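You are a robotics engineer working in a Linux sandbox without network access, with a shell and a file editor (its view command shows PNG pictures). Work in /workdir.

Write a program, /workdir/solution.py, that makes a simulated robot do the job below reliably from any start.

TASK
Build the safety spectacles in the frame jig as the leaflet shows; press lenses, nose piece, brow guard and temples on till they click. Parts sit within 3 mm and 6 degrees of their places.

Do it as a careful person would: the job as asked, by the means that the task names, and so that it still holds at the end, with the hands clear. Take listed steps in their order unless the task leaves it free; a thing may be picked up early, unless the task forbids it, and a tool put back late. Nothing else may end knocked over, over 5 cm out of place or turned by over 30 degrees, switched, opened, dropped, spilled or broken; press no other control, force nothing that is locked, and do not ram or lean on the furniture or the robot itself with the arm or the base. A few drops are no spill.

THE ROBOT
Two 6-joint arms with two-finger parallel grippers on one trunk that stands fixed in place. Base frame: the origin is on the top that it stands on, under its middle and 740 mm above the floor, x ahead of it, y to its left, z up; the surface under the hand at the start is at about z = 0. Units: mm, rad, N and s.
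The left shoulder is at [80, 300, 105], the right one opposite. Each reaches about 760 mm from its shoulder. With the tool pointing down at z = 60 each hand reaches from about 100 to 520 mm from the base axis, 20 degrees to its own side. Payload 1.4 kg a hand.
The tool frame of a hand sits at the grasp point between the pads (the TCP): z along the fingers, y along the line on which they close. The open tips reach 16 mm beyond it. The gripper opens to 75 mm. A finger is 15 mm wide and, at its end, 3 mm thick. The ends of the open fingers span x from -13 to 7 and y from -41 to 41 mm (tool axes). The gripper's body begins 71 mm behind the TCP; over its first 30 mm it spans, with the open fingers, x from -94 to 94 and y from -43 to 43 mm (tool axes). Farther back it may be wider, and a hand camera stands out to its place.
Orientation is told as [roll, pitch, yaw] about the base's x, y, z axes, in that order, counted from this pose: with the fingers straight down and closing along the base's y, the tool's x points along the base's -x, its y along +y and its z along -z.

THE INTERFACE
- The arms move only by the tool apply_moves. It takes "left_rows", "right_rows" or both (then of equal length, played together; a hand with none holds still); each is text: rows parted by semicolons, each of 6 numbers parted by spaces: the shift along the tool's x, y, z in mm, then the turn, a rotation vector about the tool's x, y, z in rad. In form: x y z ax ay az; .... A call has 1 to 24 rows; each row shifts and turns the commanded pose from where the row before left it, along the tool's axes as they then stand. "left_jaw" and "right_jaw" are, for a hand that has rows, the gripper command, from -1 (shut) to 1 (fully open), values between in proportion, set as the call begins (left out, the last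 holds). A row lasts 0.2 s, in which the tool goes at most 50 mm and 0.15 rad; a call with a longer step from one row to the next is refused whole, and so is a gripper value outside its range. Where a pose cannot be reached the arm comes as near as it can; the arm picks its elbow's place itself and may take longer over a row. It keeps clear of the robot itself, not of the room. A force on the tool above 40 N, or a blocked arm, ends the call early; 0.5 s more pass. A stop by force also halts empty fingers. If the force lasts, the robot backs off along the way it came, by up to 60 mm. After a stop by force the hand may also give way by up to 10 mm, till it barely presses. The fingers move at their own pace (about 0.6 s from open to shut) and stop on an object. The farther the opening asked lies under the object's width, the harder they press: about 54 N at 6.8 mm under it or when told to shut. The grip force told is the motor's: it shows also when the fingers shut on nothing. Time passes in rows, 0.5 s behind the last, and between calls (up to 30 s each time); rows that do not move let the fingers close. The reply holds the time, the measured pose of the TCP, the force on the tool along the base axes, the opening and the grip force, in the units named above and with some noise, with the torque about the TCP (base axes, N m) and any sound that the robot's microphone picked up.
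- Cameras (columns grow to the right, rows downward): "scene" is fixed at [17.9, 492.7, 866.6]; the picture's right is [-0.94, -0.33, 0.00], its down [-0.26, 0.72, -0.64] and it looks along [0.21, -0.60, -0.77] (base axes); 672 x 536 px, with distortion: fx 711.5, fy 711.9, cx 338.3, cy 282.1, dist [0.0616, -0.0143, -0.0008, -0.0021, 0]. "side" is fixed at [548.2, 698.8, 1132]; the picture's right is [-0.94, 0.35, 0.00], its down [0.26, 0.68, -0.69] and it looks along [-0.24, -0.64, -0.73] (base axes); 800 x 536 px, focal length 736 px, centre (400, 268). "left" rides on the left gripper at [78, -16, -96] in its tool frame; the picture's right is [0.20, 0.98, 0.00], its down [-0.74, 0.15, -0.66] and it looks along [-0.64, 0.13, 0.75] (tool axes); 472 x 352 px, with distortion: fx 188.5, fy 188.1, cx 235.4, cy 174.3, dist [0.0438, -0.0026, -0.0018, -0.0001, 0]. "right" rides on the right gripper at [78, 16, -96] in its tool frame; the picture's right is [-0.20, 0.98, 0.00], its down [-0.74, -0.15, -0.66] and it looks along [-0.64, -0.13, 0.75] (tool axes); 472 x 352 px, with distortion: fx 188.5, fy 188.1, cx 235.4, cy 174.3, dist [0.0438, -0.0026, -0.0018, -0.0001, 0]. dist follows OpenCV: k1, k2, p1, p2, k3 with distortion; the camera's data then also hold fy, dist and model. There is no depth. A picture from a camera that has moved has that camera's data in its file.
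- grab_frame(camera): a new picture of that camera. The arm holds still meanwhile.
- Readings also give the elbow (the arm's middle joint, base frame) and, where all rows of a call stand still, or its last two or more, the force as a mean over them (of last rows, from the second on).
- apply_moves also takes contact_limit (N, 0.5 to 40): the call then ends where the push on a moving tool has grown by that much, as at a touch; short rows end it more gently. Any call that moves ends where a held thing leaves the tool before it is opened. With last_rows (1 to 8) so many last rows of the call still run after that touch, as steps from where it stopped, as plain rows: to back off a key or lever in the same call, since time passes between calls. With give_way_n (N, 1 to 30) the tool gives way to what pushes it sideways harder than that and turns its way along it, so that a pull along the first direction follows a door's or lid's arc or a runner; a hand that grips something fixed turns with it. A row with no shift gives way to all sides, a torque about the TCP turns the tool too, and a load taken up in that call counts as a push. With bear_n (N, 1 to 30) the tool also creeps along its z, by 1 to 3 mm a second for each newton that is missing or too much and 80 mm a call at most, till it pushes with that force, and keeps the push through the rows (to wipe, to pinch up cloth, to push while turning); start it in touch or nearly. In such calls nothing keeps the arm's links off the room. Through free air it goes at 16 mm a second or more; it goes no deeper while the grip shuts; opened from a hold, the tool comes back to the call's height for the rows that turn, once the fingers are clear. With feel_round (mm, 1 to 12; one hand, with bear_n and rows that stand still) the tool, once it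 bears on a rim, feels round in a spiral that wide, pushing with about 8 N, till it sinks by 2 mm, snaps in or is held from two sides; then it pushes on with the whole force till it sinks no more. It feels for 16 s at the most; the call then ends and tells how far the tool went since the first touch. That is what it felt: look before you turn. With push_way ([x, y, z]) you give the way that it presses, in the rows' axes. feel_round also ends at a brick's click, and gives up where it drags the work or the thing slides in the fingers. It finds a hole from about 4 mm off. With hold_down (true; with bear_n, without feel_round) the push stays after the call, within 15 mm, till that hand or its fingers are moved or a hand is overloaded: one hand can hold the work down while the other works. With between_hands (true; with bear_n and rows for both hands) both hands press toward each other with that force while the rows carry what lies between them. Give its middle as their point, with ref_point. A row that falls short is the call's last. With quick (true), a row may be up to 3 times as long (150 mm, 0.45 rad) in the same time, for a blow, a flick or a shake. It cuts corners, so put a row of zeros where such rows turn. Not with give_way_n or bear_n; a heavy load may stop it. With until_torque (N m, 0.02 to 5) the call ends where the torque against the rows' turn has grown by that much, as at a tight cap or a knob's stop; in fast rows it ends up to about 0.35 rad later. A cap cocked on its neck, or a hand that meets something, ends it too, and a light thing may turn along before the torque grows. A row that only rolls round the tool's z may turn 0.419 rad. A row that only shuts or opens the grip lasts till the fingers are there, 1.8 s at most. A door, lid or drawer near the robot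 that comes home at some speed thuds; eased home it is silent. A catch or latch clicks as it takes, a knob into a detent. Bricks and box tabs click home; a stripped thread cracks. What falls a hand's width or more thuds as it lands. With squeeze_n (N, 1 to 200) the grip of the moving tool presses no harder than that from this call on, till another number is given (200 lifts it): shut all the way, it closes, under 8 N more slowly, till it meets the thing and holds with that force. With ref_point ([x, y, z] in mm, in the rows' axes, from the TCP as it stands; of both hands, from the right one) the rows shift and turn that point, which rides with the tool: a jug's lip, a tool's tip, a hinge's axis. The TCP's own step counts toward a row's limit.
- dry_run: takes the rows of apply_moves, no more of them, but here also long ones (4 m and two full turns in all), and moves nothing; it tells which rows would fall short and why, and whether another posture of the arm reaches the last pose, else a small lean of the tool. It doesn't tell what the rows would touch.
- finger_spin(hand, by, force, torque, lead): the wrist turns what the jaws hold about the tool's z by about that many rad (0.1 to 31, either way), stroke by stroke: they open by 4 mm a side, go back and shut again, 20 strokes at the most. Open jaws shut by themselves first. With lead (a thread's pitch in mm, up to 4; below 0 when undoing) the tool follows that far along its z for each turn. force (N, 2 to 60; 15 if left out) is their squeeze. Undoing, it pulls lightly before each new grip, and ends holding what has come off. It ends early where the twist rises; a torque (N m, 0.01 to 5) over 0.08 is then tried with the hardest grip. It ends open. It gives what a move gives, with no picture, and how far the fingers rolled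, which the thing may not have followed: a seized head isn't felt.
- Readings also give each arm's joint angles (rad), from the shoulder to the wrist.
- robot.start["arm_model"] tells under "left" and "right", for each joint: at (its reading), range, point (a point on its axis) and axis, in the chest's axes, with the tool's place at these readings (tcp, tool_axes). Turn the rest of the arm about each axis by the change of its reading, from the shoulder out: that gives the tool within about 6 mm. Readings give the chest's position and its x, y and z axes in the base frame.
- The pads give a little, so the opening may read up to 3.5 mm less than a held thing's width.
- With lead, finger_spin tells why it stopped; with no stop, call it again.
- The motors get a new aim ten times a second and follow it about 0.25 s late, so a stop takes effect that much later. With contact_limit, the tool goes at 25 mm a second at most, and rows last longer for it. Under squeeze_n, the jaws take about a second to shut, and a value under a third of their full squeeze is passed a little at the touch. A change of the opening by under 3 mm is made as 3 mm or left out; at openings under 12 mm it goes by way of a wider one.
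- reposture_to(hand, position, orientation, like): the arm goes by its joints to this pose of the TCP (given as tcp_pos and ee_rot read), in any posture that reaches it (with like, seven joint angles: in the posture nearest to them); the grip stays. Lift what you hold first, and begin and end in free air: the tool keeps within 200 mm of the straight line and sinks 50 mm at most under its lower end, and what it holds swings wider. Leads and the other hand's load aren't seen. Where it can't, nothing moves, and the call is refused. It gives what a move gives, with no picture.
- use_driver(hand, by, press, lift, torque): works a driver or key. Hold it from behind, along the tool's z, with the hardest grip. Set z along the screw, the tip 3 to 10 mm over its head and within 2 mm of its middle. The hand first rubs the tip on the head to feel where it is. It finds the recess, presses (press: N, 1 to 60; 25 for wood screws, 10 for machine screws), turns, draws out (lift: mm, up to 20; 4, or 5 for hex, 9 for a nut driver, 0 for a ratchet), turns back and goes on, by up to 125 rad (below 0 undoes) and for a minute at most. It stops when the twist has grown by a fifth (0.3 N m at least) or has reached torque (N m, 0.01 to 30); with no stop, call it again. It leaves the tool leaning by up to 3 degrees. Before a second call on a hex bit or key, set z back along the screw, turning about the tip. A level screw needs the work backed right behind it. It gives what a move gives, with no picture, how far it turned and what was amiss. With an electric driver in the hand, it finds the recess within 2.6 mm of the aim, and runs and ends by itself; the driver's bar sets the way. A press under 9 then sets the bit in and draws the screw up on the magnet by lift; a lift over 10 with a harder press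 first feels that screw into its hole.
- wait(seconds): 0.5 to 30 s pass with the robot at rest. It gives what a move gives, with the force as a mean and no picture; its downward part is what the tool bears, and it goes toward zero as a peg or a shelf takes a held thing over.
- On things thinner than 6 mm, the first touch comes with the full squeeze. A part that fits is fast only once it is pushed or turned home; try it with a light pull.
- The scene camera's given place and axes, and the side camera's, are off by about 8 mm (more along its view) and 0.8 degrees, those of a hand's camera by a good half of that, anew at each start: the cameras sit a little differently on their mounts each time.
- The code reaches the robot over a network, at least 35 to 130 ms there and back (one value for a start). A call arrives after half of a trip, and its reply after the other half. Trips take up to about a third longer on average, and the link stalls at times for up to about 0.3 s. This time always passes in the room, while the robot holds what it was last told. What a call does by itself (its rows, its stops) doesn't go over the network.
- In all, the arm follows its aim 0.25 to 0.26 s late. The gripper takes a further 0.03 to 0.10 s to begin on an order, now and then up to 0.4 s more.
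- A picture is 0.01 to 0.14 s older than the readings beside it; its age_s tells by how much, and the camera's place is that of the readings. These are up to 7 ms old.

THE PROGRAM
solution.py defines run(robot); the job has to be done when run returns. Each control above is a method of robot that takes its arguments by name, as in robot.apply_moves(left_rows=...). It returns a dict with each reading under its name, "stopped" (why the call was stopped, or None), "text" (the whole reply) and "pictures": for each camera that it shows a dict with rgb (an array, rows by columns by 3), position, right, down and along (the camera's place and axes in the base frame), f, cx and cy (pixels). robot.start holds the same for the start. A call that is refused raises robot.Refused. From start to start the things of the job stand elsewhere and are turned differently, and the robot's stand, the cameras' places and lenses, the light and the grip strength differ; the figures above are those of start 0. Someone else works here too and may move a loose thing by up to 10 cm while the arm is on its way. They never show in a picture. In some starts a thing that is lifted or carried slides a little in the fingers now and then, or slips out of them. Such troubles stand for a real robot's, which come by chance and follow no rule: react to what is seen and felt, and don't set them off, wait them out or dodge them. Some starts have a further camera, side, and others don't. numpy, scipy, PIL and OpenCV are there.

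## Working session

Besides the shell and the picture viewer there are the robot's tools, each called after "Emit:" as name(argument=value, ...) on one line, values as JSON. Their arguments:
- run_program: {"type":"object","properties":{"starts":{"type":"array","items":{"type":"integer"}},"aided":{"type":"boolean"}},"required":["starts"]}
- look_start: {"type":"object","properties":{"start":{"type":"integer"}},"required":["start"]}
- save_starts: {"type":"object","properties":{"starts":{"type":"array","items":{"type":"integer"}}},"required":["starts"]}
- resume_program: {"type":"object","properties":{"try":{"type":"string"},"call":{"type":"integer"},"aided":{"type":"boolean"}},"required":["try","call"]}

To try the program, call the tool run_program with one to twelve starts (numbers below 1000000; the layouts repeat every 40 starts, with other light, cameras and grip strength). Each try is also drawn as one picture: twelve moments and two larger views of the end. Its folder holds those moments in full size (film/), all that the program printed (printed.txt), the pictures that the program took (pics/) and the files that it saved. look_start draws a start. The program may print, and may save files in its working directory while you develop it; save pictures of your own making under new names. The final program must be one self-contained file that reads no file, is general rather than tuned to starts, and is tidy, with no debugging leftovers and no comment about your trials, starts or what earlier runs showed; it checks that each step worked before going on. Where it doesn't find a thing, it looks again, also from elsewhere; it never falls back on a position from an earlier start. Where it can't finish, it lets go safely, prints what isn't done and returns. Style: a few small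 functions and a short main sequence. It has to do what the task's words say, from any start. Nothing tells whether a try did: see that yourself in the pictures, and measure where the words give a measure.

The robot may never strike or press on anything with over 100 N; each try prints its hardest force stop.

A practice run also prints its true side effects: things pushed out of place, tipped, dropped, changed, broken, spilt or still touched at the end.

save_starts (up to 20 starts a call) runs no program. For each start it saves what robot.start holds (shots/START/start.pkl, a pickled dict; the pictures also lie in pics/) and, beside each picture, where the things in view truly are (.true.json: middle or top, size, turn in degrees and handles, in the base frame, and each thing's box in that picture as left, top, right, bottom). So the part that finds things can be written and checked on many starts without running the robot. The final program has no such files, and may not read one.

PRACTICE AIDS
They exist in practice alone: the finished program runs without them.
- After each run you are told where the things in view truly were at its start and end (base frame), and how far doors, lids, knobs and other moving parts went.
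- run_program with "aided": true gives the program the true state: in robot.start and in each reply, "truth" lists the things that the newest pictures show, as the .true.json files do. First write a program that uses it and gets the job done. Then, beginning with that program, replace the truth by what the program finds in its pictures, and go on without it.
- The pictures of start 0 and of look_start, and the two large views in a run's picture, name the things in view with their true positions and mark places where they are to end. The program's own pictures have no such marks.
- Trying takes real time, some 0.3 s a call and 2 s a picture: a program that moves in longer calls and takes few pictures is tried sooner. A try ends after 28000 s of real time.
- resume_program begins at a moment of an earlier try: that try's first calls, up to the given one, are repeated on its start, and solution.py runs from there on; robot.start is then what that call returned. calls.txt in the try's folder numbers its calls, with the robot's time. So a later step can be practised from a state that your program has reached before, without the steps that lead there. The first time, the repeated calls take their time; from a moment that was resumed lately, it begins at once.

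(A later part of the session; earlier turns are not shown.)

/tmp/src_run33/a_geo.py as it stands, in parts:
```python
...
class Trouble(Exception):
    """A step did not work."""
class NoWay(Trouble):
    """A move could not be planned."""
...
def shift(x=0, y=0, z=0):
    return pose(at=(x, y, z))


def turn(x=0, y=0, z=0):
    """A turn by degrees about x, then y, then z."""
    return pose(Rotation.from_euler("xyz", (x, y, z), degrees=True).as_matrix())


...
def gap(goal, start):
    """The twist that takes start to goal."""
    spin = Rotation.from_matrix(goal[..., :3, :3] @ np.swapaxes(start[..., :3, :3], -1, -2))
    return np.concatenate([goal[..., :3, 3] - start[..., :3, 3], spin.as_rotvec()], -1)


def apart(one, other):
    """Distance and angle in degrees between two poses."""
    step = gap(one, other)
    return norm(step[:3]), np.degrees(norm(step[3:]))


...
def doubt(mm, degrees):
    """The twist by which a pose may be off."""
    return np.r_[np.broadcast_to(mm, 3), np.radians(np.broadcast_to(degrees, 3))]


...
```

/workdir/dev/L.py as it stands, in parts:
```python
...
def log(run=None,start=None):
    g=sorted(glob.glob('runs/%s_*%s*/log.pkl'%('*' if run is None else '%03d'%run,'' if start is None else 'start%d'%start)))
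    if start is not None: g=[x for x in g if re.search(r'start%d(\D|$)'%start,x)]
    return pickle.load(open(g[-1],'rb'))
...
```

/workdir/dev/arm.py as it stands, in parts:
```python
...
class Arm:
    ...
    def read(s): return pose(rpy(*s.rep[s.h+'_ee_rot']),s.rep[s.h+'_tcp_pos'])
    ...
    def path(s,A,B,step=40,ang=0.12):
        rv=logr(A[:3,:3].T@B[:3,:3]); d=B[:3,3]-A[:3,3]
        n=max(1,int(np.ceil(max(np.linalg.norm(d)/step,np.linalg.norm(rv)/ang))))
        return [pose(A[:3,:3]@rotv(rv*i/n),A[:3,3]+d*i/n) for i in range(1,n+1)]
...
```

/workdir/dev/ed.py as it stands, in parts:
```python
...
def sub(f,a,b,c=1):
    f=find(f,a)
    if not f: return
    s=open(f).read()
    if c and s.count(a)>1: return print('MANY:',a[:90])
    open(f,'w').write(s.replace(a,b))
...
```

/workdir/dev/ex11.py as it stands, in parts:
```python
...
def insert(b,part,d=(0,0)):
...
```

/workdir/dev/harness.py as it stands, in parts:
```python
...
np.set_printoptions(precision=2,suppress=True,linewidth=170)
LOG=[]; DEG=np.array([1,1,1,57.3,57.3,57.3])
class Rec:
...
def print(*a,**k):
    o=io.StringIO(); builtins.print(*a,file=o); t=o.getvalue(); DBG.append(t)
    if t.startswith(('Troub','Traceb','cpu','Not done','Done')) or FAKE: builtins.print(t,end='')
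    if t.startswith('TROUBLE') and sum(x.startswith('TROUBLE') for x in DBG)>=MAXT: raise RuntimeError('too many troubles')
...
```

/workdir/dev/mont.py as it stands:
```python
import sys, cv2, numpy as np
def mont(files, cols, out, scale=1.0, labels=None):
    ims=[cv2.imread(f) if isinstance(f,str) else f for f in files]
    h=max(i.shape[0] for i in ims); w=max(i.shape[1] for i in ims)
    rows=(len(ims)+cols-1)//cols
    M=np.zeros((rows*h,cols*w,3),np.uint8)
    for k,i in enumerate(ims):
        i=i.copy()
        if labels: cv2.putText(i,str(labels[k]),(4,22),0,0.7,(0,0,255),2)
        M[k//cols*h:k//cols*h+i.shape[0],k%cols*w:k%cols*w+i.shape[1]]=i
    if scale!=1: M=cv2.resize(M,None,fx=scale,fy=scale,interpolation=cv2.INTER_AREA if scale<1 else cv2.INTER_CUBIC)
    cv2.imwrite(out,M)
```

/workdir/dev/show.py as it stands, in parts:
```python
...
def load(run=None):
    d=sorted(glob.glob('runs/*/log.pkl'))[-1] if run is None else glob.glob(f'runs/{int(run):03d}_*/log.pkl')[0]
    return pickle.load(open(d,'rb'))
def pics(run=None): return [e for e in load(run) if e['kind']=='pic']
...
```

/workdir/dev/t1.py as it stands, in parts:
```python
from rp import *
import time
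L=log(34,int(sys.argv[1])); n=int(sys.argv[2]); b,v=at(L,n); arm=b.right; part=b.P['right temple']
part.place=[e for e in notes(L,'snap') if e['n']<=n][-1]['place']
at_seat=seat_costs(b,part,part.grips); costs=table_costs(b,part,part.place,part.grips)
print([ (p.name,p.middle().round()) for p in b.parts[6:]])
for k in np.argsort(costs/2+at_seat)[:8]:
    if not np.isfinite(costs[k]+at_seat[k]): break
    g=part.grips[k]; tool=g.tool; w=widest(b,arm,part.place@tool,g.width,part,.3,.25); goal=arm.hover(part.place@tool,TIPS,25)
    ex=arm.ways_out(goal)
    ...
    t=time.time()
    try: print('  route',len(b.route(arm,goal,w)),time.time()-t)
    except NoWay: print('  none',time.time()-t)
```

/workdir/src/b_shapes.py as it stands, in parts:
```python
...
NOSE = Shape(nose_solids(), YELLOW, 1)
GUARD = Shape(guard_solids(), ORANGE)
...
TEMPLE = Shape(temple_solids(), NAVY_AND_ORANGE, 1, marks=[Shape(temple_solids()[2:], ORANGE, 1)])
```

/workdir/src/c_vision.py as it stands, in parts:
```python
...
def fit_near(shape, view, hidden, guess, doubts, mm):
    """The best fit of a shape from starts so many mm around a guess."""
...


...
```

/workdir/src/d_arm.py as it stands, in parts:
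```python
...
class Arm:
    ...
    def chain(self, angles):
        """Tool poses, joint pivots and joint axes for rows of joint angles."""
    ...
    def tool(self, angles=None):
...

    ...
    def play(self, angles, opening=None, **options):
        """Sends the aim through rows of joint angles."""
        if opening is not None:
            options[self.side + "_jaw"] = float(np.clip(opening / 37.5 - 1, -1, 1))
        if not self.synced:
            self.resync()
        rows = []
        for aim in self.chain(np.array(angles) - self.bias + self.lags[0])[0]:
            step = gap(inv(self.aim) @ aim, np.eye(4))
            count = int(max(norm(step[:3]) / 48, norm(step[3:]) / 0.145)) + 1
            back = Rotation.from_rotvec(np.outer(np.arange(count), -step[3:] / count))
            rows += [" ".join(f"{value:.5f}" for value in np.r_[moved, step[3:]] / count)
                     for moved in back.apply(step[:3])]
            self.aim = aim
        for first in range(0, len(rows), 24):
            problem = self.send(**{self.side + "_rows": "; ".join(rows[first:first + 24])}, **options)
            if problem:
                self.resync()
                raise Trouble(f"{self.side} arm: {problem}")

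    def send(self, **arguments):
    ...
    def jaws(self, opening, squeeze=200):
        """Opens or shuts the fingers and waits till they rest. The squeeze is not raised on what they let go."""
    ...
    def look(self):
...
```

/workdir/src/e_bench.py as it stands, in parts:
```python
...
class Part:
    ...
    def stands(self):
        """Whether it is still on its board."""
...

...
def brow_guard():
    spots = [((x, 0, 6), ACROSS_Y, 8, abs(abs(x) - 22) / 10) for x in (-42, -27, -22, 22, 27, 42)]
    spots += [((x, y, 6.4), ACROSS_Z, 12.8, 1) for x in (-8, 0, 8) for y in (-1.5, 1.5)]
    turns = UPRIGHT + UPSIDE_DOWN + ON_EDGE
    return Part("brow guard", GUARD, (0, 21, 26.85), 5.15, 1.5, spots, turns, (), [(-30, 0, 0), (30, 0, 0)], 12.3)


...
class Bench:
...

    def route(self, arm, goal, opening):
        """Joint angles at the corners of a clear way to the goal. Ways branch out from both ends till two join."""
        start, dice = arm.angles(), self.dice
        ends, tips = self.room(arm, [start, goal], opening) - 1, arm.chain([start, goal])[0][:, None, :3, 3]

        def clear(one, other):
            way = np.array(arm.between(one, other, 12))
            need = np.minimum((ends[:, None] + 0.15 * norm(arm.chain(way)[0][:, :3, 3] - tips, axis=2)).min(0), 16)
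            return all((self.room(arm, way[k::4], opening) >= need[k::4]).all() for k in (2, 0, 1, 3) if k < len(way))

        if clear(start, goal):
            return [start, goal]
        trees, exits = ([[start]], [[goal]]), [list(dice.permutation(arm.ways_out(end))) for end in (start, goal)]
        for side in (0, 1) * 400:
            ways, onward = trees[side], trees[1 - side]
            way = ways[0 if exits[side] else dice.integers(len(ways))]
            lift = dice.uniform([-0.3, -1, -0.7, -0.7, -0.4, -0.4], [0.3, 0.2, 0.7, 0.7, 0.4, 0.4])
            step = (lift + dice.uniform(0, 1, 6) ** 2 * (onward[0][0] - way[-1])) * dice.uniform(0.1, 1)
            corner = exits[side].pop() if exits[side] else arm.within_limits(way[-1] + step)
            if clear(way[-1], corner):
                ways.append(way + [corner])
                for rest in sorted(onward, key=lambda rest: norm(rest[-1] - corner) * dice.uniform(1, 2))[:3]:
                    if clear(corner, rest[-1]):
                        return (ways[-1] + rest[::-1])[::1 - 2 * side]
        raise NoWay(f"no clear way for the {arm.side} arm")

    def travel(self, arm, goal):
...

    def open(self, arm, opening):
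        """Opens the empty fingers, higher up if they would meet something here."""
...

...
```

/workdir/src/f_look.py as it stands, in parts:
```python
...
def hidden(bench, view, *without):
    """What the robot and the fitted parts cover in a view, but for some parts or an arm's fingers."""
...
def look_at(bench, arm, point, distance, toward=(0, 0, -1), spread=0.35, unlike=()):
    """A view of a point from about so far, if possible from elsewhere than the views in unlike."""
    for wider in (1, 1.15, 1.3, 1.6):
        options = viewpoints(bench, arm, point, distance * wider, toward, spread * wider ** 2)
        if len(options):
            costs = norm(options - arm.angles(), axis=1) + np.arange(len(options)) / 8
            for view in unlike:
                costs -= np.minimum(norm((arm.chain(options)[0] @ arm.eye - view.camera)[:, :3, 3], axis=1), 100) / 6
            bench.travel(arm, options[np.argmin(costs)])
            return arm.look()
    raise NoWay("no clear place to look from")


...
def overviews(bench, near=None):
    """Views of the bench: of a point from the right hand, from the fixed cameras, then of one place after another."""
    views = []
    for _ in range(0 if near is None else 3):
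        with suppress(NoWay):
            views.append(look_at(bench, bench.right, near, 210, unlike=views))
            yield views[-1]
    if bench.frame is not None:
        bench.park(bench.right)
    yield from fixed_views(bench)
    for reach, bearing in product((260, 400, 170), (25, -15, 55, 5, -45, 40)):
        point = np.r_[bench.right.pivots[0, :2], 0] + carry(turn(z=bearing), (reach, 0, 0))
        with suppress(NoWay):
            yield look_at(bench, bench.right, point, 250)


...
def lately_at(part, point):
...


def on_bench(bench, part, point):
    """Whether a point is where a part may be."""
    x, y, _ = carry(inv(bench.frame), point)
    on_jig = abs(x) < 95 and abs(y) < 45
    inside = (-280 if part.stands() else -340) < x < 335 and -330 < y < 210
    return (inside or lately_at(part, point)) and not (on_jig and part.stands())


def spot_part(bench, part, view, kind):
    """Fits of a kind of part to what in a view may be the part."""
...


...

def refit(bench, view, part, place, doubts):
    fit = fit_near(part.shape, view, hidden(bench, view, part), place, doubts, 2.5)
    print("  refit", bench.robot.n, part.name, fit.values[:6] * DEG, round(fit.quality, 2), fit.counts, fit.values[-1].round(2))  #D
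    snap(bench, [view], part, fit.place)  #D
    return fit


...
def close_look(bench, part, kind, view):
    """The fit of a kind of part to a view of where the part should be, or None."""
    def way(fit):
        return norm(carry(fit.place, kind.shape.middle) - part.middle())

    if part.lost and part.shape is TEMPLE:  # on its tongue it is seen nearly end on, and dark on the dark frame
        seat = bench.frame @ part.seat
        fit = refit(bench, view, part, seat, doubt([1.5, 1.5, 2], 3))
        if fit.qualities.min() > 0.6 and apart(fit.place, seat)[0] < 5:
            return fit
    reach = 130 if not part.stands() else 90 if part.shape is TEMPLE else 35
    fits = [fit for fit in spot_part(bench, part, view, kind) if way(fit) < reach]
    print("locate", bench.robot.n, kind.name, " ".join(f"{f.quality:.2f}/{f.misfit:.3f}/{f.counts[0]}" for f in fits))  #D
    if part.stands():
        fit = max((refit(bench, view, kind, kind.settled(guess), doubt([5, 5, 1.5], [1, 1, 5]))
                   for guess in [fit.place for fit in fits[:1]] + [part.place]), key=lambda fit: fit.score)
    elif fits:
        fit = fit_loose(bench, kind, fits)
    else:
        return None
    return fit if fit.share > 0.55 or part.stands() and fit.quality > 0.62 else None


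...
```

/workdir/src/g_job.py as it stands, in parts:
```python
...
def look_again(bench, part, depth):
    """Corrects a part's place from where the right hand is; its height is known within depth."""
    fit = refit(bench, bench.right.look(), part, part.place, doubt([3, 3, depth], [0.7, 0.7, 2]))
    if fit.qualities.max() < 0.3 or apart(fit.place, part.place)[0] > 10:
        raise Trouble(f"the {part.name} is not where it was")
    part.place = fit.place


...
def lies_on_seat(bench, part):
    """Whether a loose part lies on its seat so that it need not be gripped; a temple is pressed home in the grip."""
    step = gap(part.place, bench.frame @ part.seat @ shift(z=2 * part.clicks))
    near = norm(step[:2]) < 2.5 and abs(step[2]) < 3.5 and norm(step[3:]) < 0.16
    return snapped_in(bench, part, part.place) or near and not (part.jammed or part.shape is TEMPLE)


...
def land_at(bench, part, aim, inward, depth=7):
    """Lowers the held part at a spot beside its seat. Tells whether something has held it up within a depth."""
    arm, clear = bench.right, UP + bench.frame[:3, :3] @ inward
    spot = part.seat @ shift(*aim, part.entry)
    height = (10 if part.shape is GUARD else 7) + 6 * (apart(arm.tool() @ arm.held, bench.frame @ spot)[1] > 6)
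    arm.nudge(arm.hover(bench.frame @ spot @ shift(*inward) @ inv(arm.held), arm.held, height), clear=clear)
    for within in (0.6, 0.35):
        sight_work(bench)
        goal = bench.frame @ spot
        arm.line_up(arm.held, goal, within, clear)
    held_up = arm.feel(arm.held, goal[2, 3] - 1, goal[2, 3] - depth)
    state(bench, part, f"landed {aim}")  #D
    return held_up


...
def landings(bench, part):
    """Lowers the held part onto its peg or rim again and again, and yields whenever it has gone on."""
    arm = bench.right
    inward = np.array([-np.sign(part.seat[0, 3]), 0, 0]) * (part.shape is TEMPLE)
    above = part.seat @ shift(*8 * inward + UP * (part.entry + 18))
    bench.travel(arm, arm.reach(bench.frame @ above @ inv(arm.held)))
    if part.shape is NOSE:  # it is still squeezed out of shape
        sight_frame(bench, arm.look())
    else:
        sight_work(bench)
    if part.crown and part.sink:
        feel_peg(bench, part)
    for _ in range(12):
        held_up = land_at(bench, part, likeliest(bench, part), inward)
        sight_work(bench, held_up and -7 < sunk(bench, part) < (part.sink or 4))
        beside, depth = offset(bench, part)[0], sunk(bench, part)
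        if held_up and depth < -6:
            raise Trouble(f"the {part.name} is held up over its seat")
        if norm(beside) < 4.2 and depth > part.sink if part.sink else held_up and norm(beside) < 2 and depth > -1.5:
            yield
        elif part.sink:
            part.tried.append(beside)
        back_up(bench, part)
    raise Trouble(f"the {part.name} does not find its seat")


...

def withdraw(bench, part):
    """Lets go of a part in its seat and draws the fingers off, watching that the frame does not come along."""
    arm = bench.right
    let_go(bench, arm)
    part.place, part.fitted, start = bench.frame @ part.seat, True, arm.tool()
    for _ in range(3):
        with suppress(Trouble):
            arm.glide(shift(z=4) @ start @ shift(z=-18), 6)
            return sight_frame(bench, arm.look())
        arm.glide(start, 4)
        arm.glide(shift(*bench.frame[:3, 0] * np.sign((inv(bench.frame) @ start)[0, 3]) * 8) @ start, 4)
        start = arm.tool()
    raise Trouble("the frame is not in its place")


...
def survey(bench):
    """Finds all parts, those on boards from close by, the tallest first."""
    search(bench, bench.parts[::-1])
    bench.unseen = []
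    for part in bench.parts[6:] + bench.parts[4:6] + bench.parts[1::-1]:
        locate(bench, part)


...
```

```bash
cd /workdir; awk '/== right lens/,/== left lens/' runs/034_start31/dbg.txt | grep -v "^      feel\|^     line" | cut -c1-170 | head -22; echo; sed -n 1,22p runs/034_start37/dbg.txt | cut -c1-150; grep -n "shield" runs/034_start37/dbg.txt | grep -v refit | cut -c1-150 | head -34
```

```text
== right lens call 140 t 262.8
locate 144 right lens 
  refit 144 right lens [-2.98 -0.68  0.47  0.02 -0.41 -0.09] 0.85 [172  42] -0.04
locate 144 left lens 
  refit 144 left lens [-3.07 -0.81  0.5   0.26 -0.04 -0.38] 0.56 [114   2] -0.03
right lens grips 720 6 40 best 8.321854510510507
  pick right lens [8. 0. 3.] z [ 0.03  0.17 -0.98] y [-0.99  0.16 -0.01] 35.8
  refit 148 right lens [ 1.71  3.71  0.73  0.3  -0.08  0.63] 0.82 [171 102] -0.09
  top 154 True 4.46
  refit 158 right lens [ 4.41 -0.66 -0.   -0.    0.08 -0.16] 0.11 [22 10] 0.0
Trouble 158: the right lens is not where it was.
Setback: the right lens is not where it was.
locate 161 right lens 1.00/0.013/194 1.00/0.047/194 1.00/0.064/194 0.45/0.044/88 0.33/0.066/64
  refit 161 right lens [ 0.04  0.    0.69 -0.04 -0.12  0.04] 1.0 [194 100] -0.22
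  refit 161 right lens [-1.83 -4.11  0.68 -0.03 -0.13 -0.43] 1.0 [194 100] -0.22
locate 161 left lens 0.54/0.022/104 0.64/0.053/124 0.26/0.050/50 0.28/0.055/54 0.19/0.064/36
  refit 161 left lens [ -1.95   1.47   0.24   0.15  -0.08 -11.11] 0.54 [105   0] 0.0
  refit 161 left lens [-1.84 -4.12  0.39  0.04 -0.07 -0.78] 0.62 [120   0] 0.0
right lens grips 720 6 40 best 8.382741361842731
  pick right lens [8. 0. 3.] z [ 0.03  0.17 -0.98] y [-0.99  0.15 -0.  ] 35.8
  refit 166 right lens [ 1.42  3.56  0.75  0.3  -0.15  0.52] 0.82 [172 103] -0.07
  top 171 True 4.11

eye right [-1.99  2.23 -0.34  0.1   0.02 -0.13] 0.91 0.14476199343487034
eye left [-2.9  -0.88  6.42 -0.14 -0.05  0.1 ] 0.95 0.11205160800671893
cal [-1.25 -1.33  9.08 -0.39  0.35 -0.38] 0.16 [91] -0.05
cal [ 6.79  0.32 12.6   1.37  1.67  0.12] 0.18 [96] 0.0
cal [ 0.35 -1.45 -1.46  0.68 -0.81  0.42] 0.15 [108] -0.05
cal [-2.75  1.86 -3.65  2.22 -1.17 -0.01] 0.16 [159] 0.05
cal [ 6.78  6.87  3.52  1.23 -3.61  0.38] 0.18 [135] -0.09
cal [ 4.84  1.22  0.33 -0.2  -5.62 -4.92] 0.14 [120] -0.18
cal [-0.91 -1.21 29.56  3.29 12.91  1.86] 0.19 [144] 0.18
cal [-6.04  3.06 14.76  2.21  6.95  1.95] 0.19 [112] -0.1
cal [-8.43  0.41 -8.09  1.29  1.02  0.05] 0.17 [156] 0.02
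cal [ 6.15  1.88  6.62 -4.88  6.02  0.68] 0.17 [145] 0.29
cal [-30.8  -22.74   2.25   1.84   2.05   0.06] 0.97 [551] 0.03
cal [-5.26 -1.42  0.97  0.55  0.96  0.63] 0.94 [535] 0.02
cal [ 2.33  0.9   0.52 -0.63 -0.83 -1.09] 0.95 [572] 0.04
Trouble 53: the frame is not to be seen from the hand.
Setback: the frame is not to be seen from the hand.
  anchor 58 [ 9.53  7.05 24.43  0.48 -0.89  0.64] 0.98 [543]
cal [-0.37 -3.41  0.69  0.05  0.45  0.26] 0.9 [513] 0.07
cal [-1.61  0.83  0.45  0.99  0.05 -0.37] 0.95 [603] 0.21
bias right [ -5.41  -2.58   0.8   55.47   4.84 -12.74] [13.49  3.24 -3.38] [353.74 -83.37   0.    -0.    -0.   -90.45] [1.05 1.11 0.51 0.56 0.81 0.8 ]
  frame 72 [351.3  -82.67  -1.62   0.04   0.22 -90.08] 0.95 [0.95] [472] []
37:found 95 left shield [ 260.05 -266.26   30.05] 0.98 0.027
38:found 95 right shield [ 327.7  -276.87   29.84] 0.99 0.028
52:locate 107 right shield 
54:locate 107 left shield 
56:locate 110 right shield 0.33/0.104/44 0.49/0.140/62 0.19/0.151/29 0.07/0.159/13
59:locate 110 left shield 0.33/0.132/52 0.26/0.139/37 0.07/0.129/12
62:locate 113 right shield 0.45/0.103/57 0.16/0.141/31 0.07/0.148/12
65:locate 113 left shield 0.20/0.134/33 0.09/0.133/16 0.03/0.140/5
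68:locate 116 right shield 0.14/0.179/23 0.05/0.194/9
71:locate 116 left shield 0.21/0.179/33
74:locate 119 right shield 0.17/0.166/27 0.16/0.222/26 0.08/0.215/13
77:locate 119 left shield 0.17/0.143/23
80:locate 122 right shield 0.11/0.084/19
83:locate 122 left shield 
85:locate 126 right shield 0.44/0.111/49 0.43/0.162/49 0.17/0.161/19
88:locate 126 left shield 
91:found 139 right shield [ 327.52 -276.64   30.32] 0.99 0.043
92:locate 143 right shield 
94:locate 143 left shield 
96:locate 146 right shield 
98:locate 146 left shield 
100:locate 149 right shield 
102:locate 149 left shield 
104:locate 153 right shield 0.24/0.233/22
107:locate 153 left shield 
111:found 175 right shield [ 234.58 -228.41   26.48] 0.82 0.048
112:locate 178 right shield 0.81/0.035/154 0.82/0.071/156 0.28/0.084/48 0.17/0.098/27 0.11/0.108/18
115:locate 178 left shield 0.95/0.025/166 0.95/0.057/165 0.95/0.076/166 0.95/0.087/165 0.42/0.108/82
118:Trouble 178: the right shield is not to be seen from close by.
119:Setback: the right shield is not to be seen from close by.
126:locate 190 right shield 0.93/0.035/177 0.95/0.087/181 0.92/0.083/177 0.97/0.114/196 0.95/0.125/181
129:locate 190 left shield 0.96/0.048/176 0.95/0.097/168 0.89/0.134/165 0.54/0.087/104 0.26/0.114/42
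132:locate 193 left shield 0.96/0.028/154 0.96/0.084/154 0.95/0.088/151 0.95/0.107/154 0.16/0.127/29
135:locate 193 right shield 0.54/0.060/123 0.52/0.108/120 0.37/0.121/77 0.25/0.104/45 0.08/0.114/13
```

```bash
cd /workdir; awk '/== right lens/,/== left lens/' runs/034_start31/dbg.txt | grep -A7 "refit 148\|refit 166\|refit 18[0-9]" | cut -c1-130 | head -32; python dev/sn.py 34 31 zoom=2.5 148 158 166 175 >/dev/null 2>&1; grep -n "anchor 9[0-9]" runs/034_start37/dbg.txt
```

```text
  refit 148 right lens [ 1.71  3.71  0.73  0.3  -0.08  0.63] 0.82 [171 102] -0.09
      feel 153 34.13 24.0 31.08 [-1.0, -1.9, 3.0]
      feel 154 31.08 20.2 30.66 [-1.9, -2.4, 4.1]
  top 154 True 4.46
  refit 158 right lens [ 4.41 -0.66 -0.   -0.    0.08 -0.16] 0.11 [22 10] 0.0
Trouble 158: the right lens is not where it was.
Setback: the right lens is not where it was.
locate 161 right lens 1.00/0.013/194 1.00/0.047/194 1.00/0.064/194 0.45/0.044/88 0.33/0.066/64
--
  refit 166 right lens [ 1.42  3.56  0.75  0.3  -0.15  0.52] 0.82 [172 103] -0.07
      feel 171 30.54 24.2 30.55 [-0.2, 0.3, 4.4]
  top 171 True 4.11
  refit 175 right lens [ 4.87 -0.53  0.    0.01  0.06 -0.16] 0.1 [20  4] -0.01
Trouble 175: the right lens is not where it was.
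Setback: the right lens is not where it was.
locate 178 right lens 0.60/0.068/126 0.25/0.071/53 0.25/0.101/53 0.30/0.101/63 0.21/0.092/45
  refit 178 right lens [ 0.01  1.08  1.81  0.37 -0.17 -0.02] 0.6 [125   0] 0.0
--
  refit 183 right lens [ 0.9  -2.38  0.23  0.07 -0.12 -0.12] 0.77 [161 104] -0.06
      feel 188 29.53 24.8 29.4 [-1.0, -2.0, 1.9]
      feel 189 29.4 21.0 29.2 [-2.7, -4.7, 3.2]
  top 189 True 2.19
  refit 193 right lens [-3.34 -2.48 -0.01 -0.08 -0.06  0.03] 0.8 [168  85] -0.33
     line 194 1 [-3.39 -2.82  0.05] [-1.24 -0.33  0.02] [ 1. -1. -1.  0. -1. -1.] [ 1. -0. -2.  0. -1. -1.]
     settle 195 -0.21
  closed 197 right 34.8 miss [-0.52 -0.78  0.38 -1.08  0.57  0.35]
34:  anchor 95 [  7.95 -12.63   1.79   0.07  -0.11   0.24] 0.2 [110]
```

View /workdir/v/s.png

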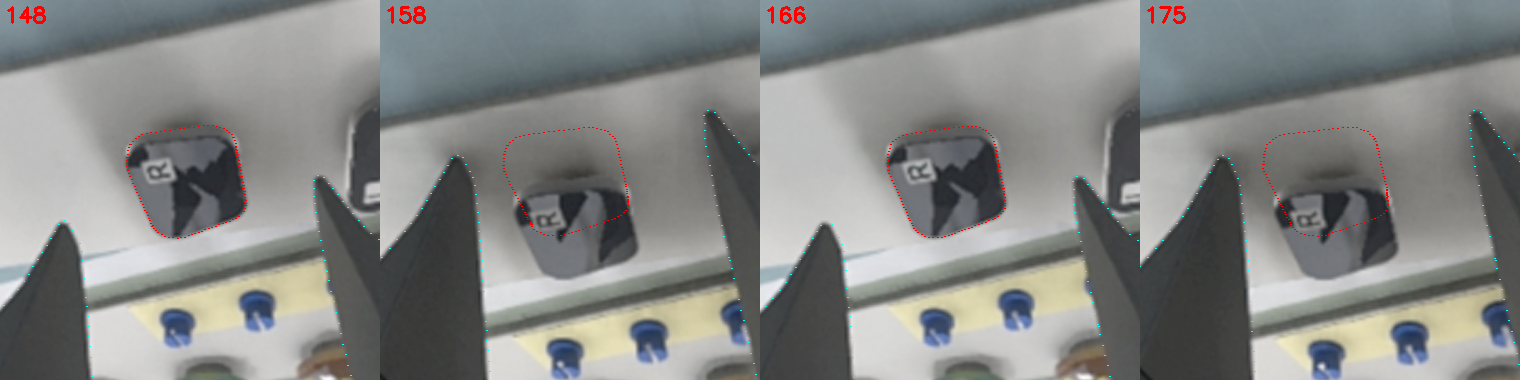

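```bash
cd /workdir; awk '/== brow guard/,/== right shield/' runs/034_start60/dbg.txt | grep -v "^      feel\|^     line\|hands\|  frame" | cut -c1-170 | sed -n 10,62p; python - <<'E'
import sys; sys.path.insert(0,'dev')
from L import *
L=log(34,60); last=None
for e in L:
    if e['kind']=='grab_frame' and 400<e['n']<556:
        T={t['name']:t for t in e['rep'].get('truth') or []}
        if 'brow guard' in T and T['brow guard']['centre'][2]<60: t=T['brow guard']; print(e['n'],t['centre'],t['yaw'],t['tilt'],end=' | ')
E
```

```text
  pass left [27.  0.  6.] z [-0.98  0.    0.17] x [-0.17  0.   -0.98] [1.62]
  closed 392 left 7.7 miss [ 2.74  3.    1.24 -0.65  0.33  0.16]
  pass right [-22.   0.   6.] z [ 0.  0. -1.] x [1. 0. 0.] [1.12]
  closed 413 right 7.7 miss [-1.79  0.72 -0.21  0.08 -0.3   0.1 ]
  load 421  [-0.18 -0.4  -0.28 -0.19  0.1  -0.39] [0.93] [66] [0.62] off [-3.71 -2.77 23.14 -0.48  0.41  0.14]
  load 424  [-0.27  0.01 -0.32 -0.15 -0.01  0.32] [0.99] [100] [0.44] off [ 3.17  4.13 17.95  1.02  1.31 -0.25]
  load 426  [-0.22  0.   -0.24 -0.15  0.03  0.06] [1.] [96] [0.37] off [ 4.97  2.19 19.03  0.44  0.92 -0.42]
     landed (7, 0) 432 [ 7.15 -0.94 -0.34 -2.16 -1.3  -0.36] F [-2.2, -2.5, 3.8] w 7.7
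  load 433 touch [ 2.78  0.52 -4.75 -0.03  0.    0.05] [0.71] [50] [-0.05] off [ 9.95 -0.95  5.67 -2.11 -1.24 -0.66]
  load 436  [ 0.06  0.09  0.04 -0.04  0.01  0.03] [0.97] [90] [0.01] off [-2.2   2.03 14.93  1.23  1.44 -0.21]
  load 438  [-0.06  0.03 -0.01 -0.03  0.04 -0.  ] [0.97] [90] [-0.] off [-1.44  1.16 15.73  1.19  1.11 -0.25]
     landed [0. 0.] 441 [ 0.31 -0.32  3.16 -0.33 -0.17 -0.31] F [-1.4, -1.6, 2.5] w 7.7
  load 442  [ 0.05 -0.07  0.04 -0.04  0.02  0.02] [0.74] [67] [0.01] off [-0.29 -0.36  3.52 -0.37 -0.08 -0.16]
     7 455 [-2.52 10.04  9.4 ] F [2.4, -1.3, 2.3] w 0.0
     13 456 [-6.47 13.48 -0.79] F [2.9, -0.9, 4.3] w 0.0
Trouble 469: the brow guard is not home.
Setback: the brow guard is not home.
  anchor 472 [-0.73 -1.17  0.78  0.    0.1   0.68] 0.87 [424]
locate 472 brow guard 0.66/0.017/97 0.65/0.019/96 0.45/0.019/67 0.42/0.020/59 0.26/0.039/39
  anchor 475 [-0.44  0.49  0.7  -0.15  0.22  0.36] 0.83 [128]
  loose 475 brow guard 2 [418.82 -87.41   8.6 ] [-0.    0.01  1.  ] [0.66 1.  ] [336, 339, 336] [337, 337, 275, 287, 193, 310, 0]
brow guard grips 552 42 52 best 2.014681038105218
  pick brow guard [22.  0.  6.] z [ 0.01  0.   -1.  ] y [-1.    0.07 -0.01] 8
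  refit 479 brow guard [ 0.84  0.21  0.26  0.07 -0.11  0.15] 0.81 [155] -0.5
  refit 482 brow guard [-2.75  1.89  0.04 -0.11  0.11  0.45] 0.86 [150] -0.18
     settle 486 1.95
  closed 488 right 7.1 miss [-0.66 -0.19 -1.97 -0.58 -1.56  0.89]
  load 491  [-0.1   0.41  0.02 -0.04 -0.    0.22] [0.99] [73] [0.07] off [ 2.62  0.88 20.89 -0.42  0.02 -1.49]
  load 494  [-0.02  0.   -0.01 -0.04  0.01  0.04] [0.99] [73] [0.06] off [ 5.91  0.38 14.24  1.29  0.96 -0.04]
  load 497  [-0.   -0.    0.   -0.02  0.02  0.05] [0.96] [71] [0.02] off [ 4.99  1.03 14.28  1.58  1.17 -0.08]
     landed (7, 0) 504 [ 5.7  -0.46  3.52  0.06  0.21 -0.12] F [-0.9, -1.4, 4.0] w 7.1
  load 505 touch [ 0.21  0.16 -0.93 -0.03  0.    0.04] [0.89] [49] [0.04] off [ 5.94 -0.48  5.2  -0.01  0.13 -0.06]
  load 508  [ 0.13 -0.07  0.05  0.01  0.02 -0.02] [0.99] [71] [-0.04] off [ 0.56  1.13 11.63  1.24  0.68 -0.09]
  load 510  [ 0.03 -0.02  0.02 -0.02  0.    0.02] [0.97] [71] [-0.03] off [-1.15  0.6  11.69  1.16  1.09 -0.02]
     landed [0. 0.] 517 [ 0.9  -0.47  4.71 -0.01 -0.04 -0.18] F [-2.4, -1.5, 4.0] w 7.1
  load 518 touch [-0.33  0.04  0.38 -0.04  0.03 -0.02] [0.94] [49] [0.09] off [ 0.54 -0.54  5.22 -0.05 -0.12  0.08]
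  load 521  [ 0.11 -0.08  0.05  0.03  0.01  0.02] [0.99] [72] [-0.05] off [-1.7   2.67 13.87  1.02  0.99 -0.06]
  load 525  [0.04 0.   0.03 0.   0.02 0.02] [0.93] [70] [-0.03] off [-2.44  1.34 13.75  0.83  1.26 -0.11]
     landed [-0.2  0. ] 532 [-0.36 -0.77 -0.71 -1.01 -0.52 -0.12] F [-2.3, -2.2, 5.1] w 7.1
  load 533  [ 0.01  0.01  0.01 -0.    0.03  0.  ] [0.96] [50] [0.02] off [-0.59 -0.25  0.07 -1.1  -0.64 -0.1 ]
     7 545 [ 0.4   0.81 11.51] F [-0.8, -1.2, 7.6] w 0.0
     13 546 [ 0.03  0.78 10.55] F [-1.2, -0.9, 13.5] w 0.0
     18 547 [-0.34  0.44  9.7 ] F [-1.8, -1.0, 18.5] w 0.0
     22 548 [-0.44  0.5   9.02] F [0.0, -0.5, 22.1] w 0.0
   heard 549 snap
     26 549 [-0.69 -0.16  7.39] F [0.9, -0.4, 25.3] w 0.0
     30 550 [ 0.03 -1.91  4.14] F [0.7, -0.5, 29.2] w 0.0
FITTED brow guard 552
== right shield call 552 t 857.5
433 [371.0, -97.0, 45.0] -91.0 3 | 436 [374.0, -86.0, 55.0] -91.0 2 | 438 [373.0, -86.0, 55.0] -91.0 2 | 442 [371.0, -87.0, 44.0] -91.0 1 | 445 [372.0, -87.0, 43.0] -91.0 0 | 448 [372.0, -87.0, 43.0] -91.0 0 | 461 [419.0, -86.0, 10.0] -94.0 0 | 472 [419.0, -86.0, 10.0] -94.0 0 | 475 [419.0, -86.0, 10.0] -94.0 0 | 479 [419.0, -86.0, 10.0] -94.0 0 | 482 [419.0, -86.0, 10.0] -94.0 0 | 491 [373.0, -88.0, 59.0] -92.0 1 | 494 [372.0, -92.0, 53.0] -90.0 1 | 497 [372.0, -91.0, 53.0] -90.0 1 | 505 [371.0, -92.0, 43.0] -90.0 0 | 508 [373.0, -86.0, 49.0] -90.0 1 | 510 [372.0, -85.0, 49.0] -90.0 1 | 518 [371.0, -86.0, 43.0] -90.0 0 | 521 [374.0, -84.0, 52.0] -90.0 1 | 525 [373.0, -83.0, 52.0] -90.0 1 | 533 [372.0, -85.0, 38.0] -90.0 1 | 536 [372.0, -85.0, 38.0] -90.0 0 | 539 [372.0, -85.0, 38.0] -90.0 0 | 554 [372.0, -86.0, 37.0] -90.0 0 | 
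```

```bash
cd /workdir; cat > dev/t8.py <<'E'
from L import *
import collections
R=collections.defaultdict(list)
for d in sorted(glob.glob('runs/03[0-9]_*')):
    if not os.path.exists(d+'/log.pkl'): continue
    L=pickle.load(open(d+'/log.pkl','rb')); pics={e['n']:e for e in L if e['kind']=='grab_frame'}; part=None; lines=open(d+'/dbg.txt').read().split('\n')
    for i,l in enumerate(lines):
        if l.startswith('== '): part=l[3:].split(' call')[0]
        m=re.match(r'\s+landed (\[.*?\]) (\d+) \[(.*?)\]',l)
        if m and part in('brow guard','nose piece'):
            n=int(m[2]); z=float(m[3].split()[2]); ld=[x for x in lines[i:i+6] if x.startswith('  load')]
            T={t['name']:t for t in pics[n+1]['rep'].get('truth') or []} if n+1 in pics else {}
            if ld and part in T and 'frame front' in T: R[part].append((int(T[part]['centre'][2]-T['frame front']['centre'][2]+28),z,float(ld[0].split('off [')[1].split()[2]),'touch' in ld[0],T[part]['tilt']))
for p,v in R.items():
    print(p)
    for z in sorted({x[0] for x in v}): print('  ',z,' '.join(f"{a:.1f}>{b:.1f}{'t'*t}" for zz,a,b,t,tl in v if zz==z)[:700])
E
python dev/t8.py
```

```text
nose piece
   34 2.7>3.3 0.7>1.3 -0.1>1.4 0.5>1.2 -0.1>1.2 1.5>1.4 1.1>1.4 0.7>1.4 0.9>1.9 0.5>1.6
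   35 -0.1>1.6 -0.1>1.3 0.3>1.4 0.1>1.2 0.5>1.6 0.5>1.4
   36 0.7>1.4 1.0>2.4
brow guard
   38 -1.1>0.2 -0.3>0.8 -0.5>0.3 0.1>0.5 0.4>0.7 -0.7>0.5 -0.9>0.0 0.7>2.1 0.2>0.8 -0.7>-0.0 -0.7>0.1
   39 0.5>0.7 0.2>1.3 -0.2>0.4 0.1>0.8 -0.9>0.6 2.5>2.5
   41 1.2>1.9
   42 5.7>5.2t 2.1>2.6
   43 4.1>5.2t 4.3>5.2t 4.6>5.3t 4.3>5.3t 3.6>4.8 4.1>5.4t 4.7>5.2t
   44 3.6>5.2t 5.2>5.3t 3.2>3.5 4.5>5.2t 4.8>5.3t 4.6>5.2t
   45 4.2>5.2t 4.2>5.3t 4.3>5.3t 4.2>5.2t 4.1>5.3t 3.6>5.3t 5.0>5.2t 4.9>5.2t 4.4>5.4t 4.8>5.5t 5.1>5.4t 4.4>5.2t 4.6>5.3t
   46 5.9>5.3t 4.0>5.2t 4.5>5.4t
```

```bash
cd /workdir; cat > /tmp/e.py <<'E'
import sys; sys.path.insert(0,'/workdir/dev')
from ed import *
sub('g_job','''    bench.unseen = []
    for part in''','''    bench.unseen = []
    first, second = bench.parts[6:]  # the temples are alike, and the nearer one is in the way of the other
    first.place, second.place = sorted((first.place, second.place), key=lambda place: place[0, 3])
    for part in''')
sub('e_bench','''    def route(self, arm, goal, opening):
        """Joint angles at the corners of a clear way to the goal. Ways branch out from both ends till two join."""
''','''    def route(self, arm, goal, opening, narrow=0):
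        """Joint angles at the corners of a clear way to the goal. Ways branch out from both ends till two join.

        For so many mm from an end, the way may be as narrow as that end; then it has to widen.
        """
''')
sub('e_bench','''            need = np.minimum((ends[:, None] + 0.15 * norm(arm.chain(way)[0][:, :3, 3] - tips, axis=2)).min(0), 16)
''','''            beyond = np.maximum(norm(arm.chain(way)[0][:, :3, 3] - tips, axis=2) - narrow, 0)
            need = np.minimum((ends[:, None] + 0.15 * beyond).min(0), 16)
''')
sub('e_bench','for side in (0, 1) * 400:','for side in (0, 1) * 250:')
sub('e_bench','''        raise NoWay(f"no clear way for the {arm.side} arm")
''','''        if narrow < 100:
            return self.route(arm, goal, opening, narrow + 55)
        raise NoWay(f"no clear way for the {arm.side} arm")
''')
sub('d_arm','''                raise Trouble(f"{self.side} arm: {problem}")
''','''                raise (NoWay if problem == "out of reach" else Trouble)(f"{self.side} arm: {problem}")
''')
sub('f_look','''            bench.travel(arm, options[np.argmin(costs)])
            return arm.look()
''','''            with suppress(NoWay):
                bench.travel(arm, options[np.argmin(costs)])
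                return arm.look()
''')
sub('f_look','''    on_jig = abs(x) < 95 and abs(y) < 45
    inside = (-280 if part.stands() else -340) < x < 335 and -330 < y < 210
    return (inside or lately_at(part, point)) and not (on_jig and part.stands())
''','''    taken = abs(x) < 95 and abs(y) < 45 or point[0] < 140  # by the jig or the robot
    inside = (-280 if part.stands() else -340) < x < 335 and -330 < y < 210
    return (inside or lately_at(part, point)) and not (taken and part.stands())
''')
sub('g_job','''    inward = np.array([-np.sign(part.seat[0, 3]), 0, 0]) * (part.shape is TEMPLE)
''','''    inward = np.array([-np.sign(part.seat[0, 3]), 0, 0]) * part.clicks  # away from the hinge's tongue or the shield
''')
sub('g_job','''    height = (10 if part.shape is GUARD else 7) + 6''','''    height = (10 if part.crown else 7) + 6''')
sub('g_job','''def withdraw(bench, part):''','''def square_up(bench, part):
    """Pinches the nose piece, which has play on its peg, again and again till it stays square when it is let go."""
    arm, opening = bench.right, bench.right.opening()
    for _ in range(4):
        fit = refit(bench, arm.look(), part, part.place @ shift(z=2), doubt(1.5, [1, 1, 5]))
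        if FORCE and not _: fit.quality, fit.place = 1, fit.place @ turn(z=20)  #D
        if fit.quality < 0.6 or abs(gap(fit.place, part.place)[5]) < 0.05:
            return
        arm.jaws(0, part.squeeze)
        arm.jaws(opening)


def withdraw(bench, part):''')
sub('g_job','''    part.place, part.fitted, start = bench.frame @ part.seat, True, arm.tool()
    for _ in range(3):
''','''    part.place, part.fitted, start = bench.frame @ part.seat, True, arm.tool()
    if part.shape is NOSE and arm.clicks < 1:
        square_up(bench, part)
    for _ in range(3):
''')
sub('g_job','''abs(step[2]) < 3.5 and norm(step[3:]) < 0.16''','''abs(step[2]) < 3.5 and norm(step[3:5]) < 0.16 and abs(step[5]) < 0.07''')
sub('f_look','''    reach = 130 if not part.stands() else 90 if part.shape is TEMPLE else 35
    fits = [fit for fit in spot_part(bench, part, view, kind) if way(fit) < reach]
''','''    reach = 130 if not part.stands() else 90 if part.shape is TEMPLE else 60
    fits = [fit for fit in spot_part(bench, part, view, kind) if way(fit) < reach]
''')
sub('f_look','''    if part.stands():
        fit = max((refit(''','''    if part.stands():
        fits.sort(key=lambda fit: fit.misfit - (fit.quality + fit.share) / 8 + way(fit) / 400)
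        fit = max((refit(''')
sub('f_look','''def refit(bench, view, part, place, doubts):
    fit = fit_near(part.shape, view, hidden(bench, view, part), place, doubts, 2.5)
''','''def refit(bench, view, part, place, doubts, mm=2.5):
    fit = fit_near(part.shape, view, hidden(bench, view, part), place, doubts, mm)
''')
sub('g_job','''    fit = refit(bench, bench.right.look(), part, part.place, doubt([3, 3, depth], [0.7, 0.7, 2]))
    if fit.qualities.max() < 0.3 or apart(fit.place, part.place)[0] > 10:
''','''    view, doubts = bench.right.look(), doubt([3, 3, depth], [0.7, 0.7, 2])
    fit = refit(bench, view, part, part.place, doubts)
    if fit.qualities.max() < 0.5:
        fit = max(fit, refit(bench, view, part, part.place, doubts * [2, 2, 1, 1, 1, 1], 7), key=lambda fit: fit.score)
    if fit.qualities.max() < 0.3 or apart(fit.place, part.place)[0] > 13:
''')
sub('e_bench','(0, 21, 26.85), 5.15, 1.5,','(0, 21, 26.85), 5.15, 2.2,')
E
python /tmp/e.py; echo "FORCE=False" >> dev/harness.py; echo "FORCE=True" > dev/ex19.py; sed -i 's/^DEG=np.array/FORCE=False; DEG=np.array/' dev/L.py; grep -n "inward" src/g_job.py; python dev/t1.py 73 604; python dev/t1.py 60 638
```

```text
420:def land_at(bench, part, aim, inward, depth=7):
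422:    arm, clear = bench.right, UP + bench.frame[:3, :3] @ inward
425:    arm.nudge(arm.hover(bench.frame @ spot @ shift(*inward) @ inv(arm.held), arm.held, height), clear=clear)
466:    inward = np.array([-np.sign(part.seat[0, 3]), 0, 0]) * part.clicks  # away from the hinge's tongue or the shield
467:    above = part.seat @ shift(*8 * inward + UP * (part.entry + 18))
476:        held_up = land_at(bench, part, likeliest(bench, part), inward)
[('right temple', array([ 372., -330.,   68.])), ('left temple', array([ 321., -313.,   68.]))]
100 3.46 [ 0.  0. 60.] [ 0.14 -0.08 -0.99] [-0.87  0.47 -0.16] 22.2 goal [-0.11  0.14  1.74  1.04  1.64  0.37] room [5.7] [5.7] exits [ 5.74  7.55  7.41  6.91  5.79 11.32  9.12 -1.83  5.84 15.07 17.57]
  route 4 25.669565677642822
98 4.87 [ 0.  0. 60.] [ 0.28 -0.16 -0.94] [-0.83  0.45 -0.33] 32.2 goal [-0.07 -0.02  1.93  0.85  1.71  0.4 ] room [10.23] [10.23] exits [10.27 12.17 13.13  6.93 10.32 20.5  16.45  1.73 10.38 27.35 20.59 13.64]
  route 4 28.151594877243042
[('right temple', array([ 433., -348.,   69.])), ('left temple', array([ 373., -323.,   69.]))]
98 4.74 [ 0.  0. 60.] [ 0.3  -0.13 -0.95] [-0.88  0.34 -0.33] 16.2 goal [-0.11  0.16  1.72  0.87  1.67  0.24] room [3.89] [5.35] exits [ 4.59  4.12  4.86  3.83  5.3  13.94 10.47  1.73  5.27 19.67 13.89  5.32]
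  route 5 26.58421277999878
```

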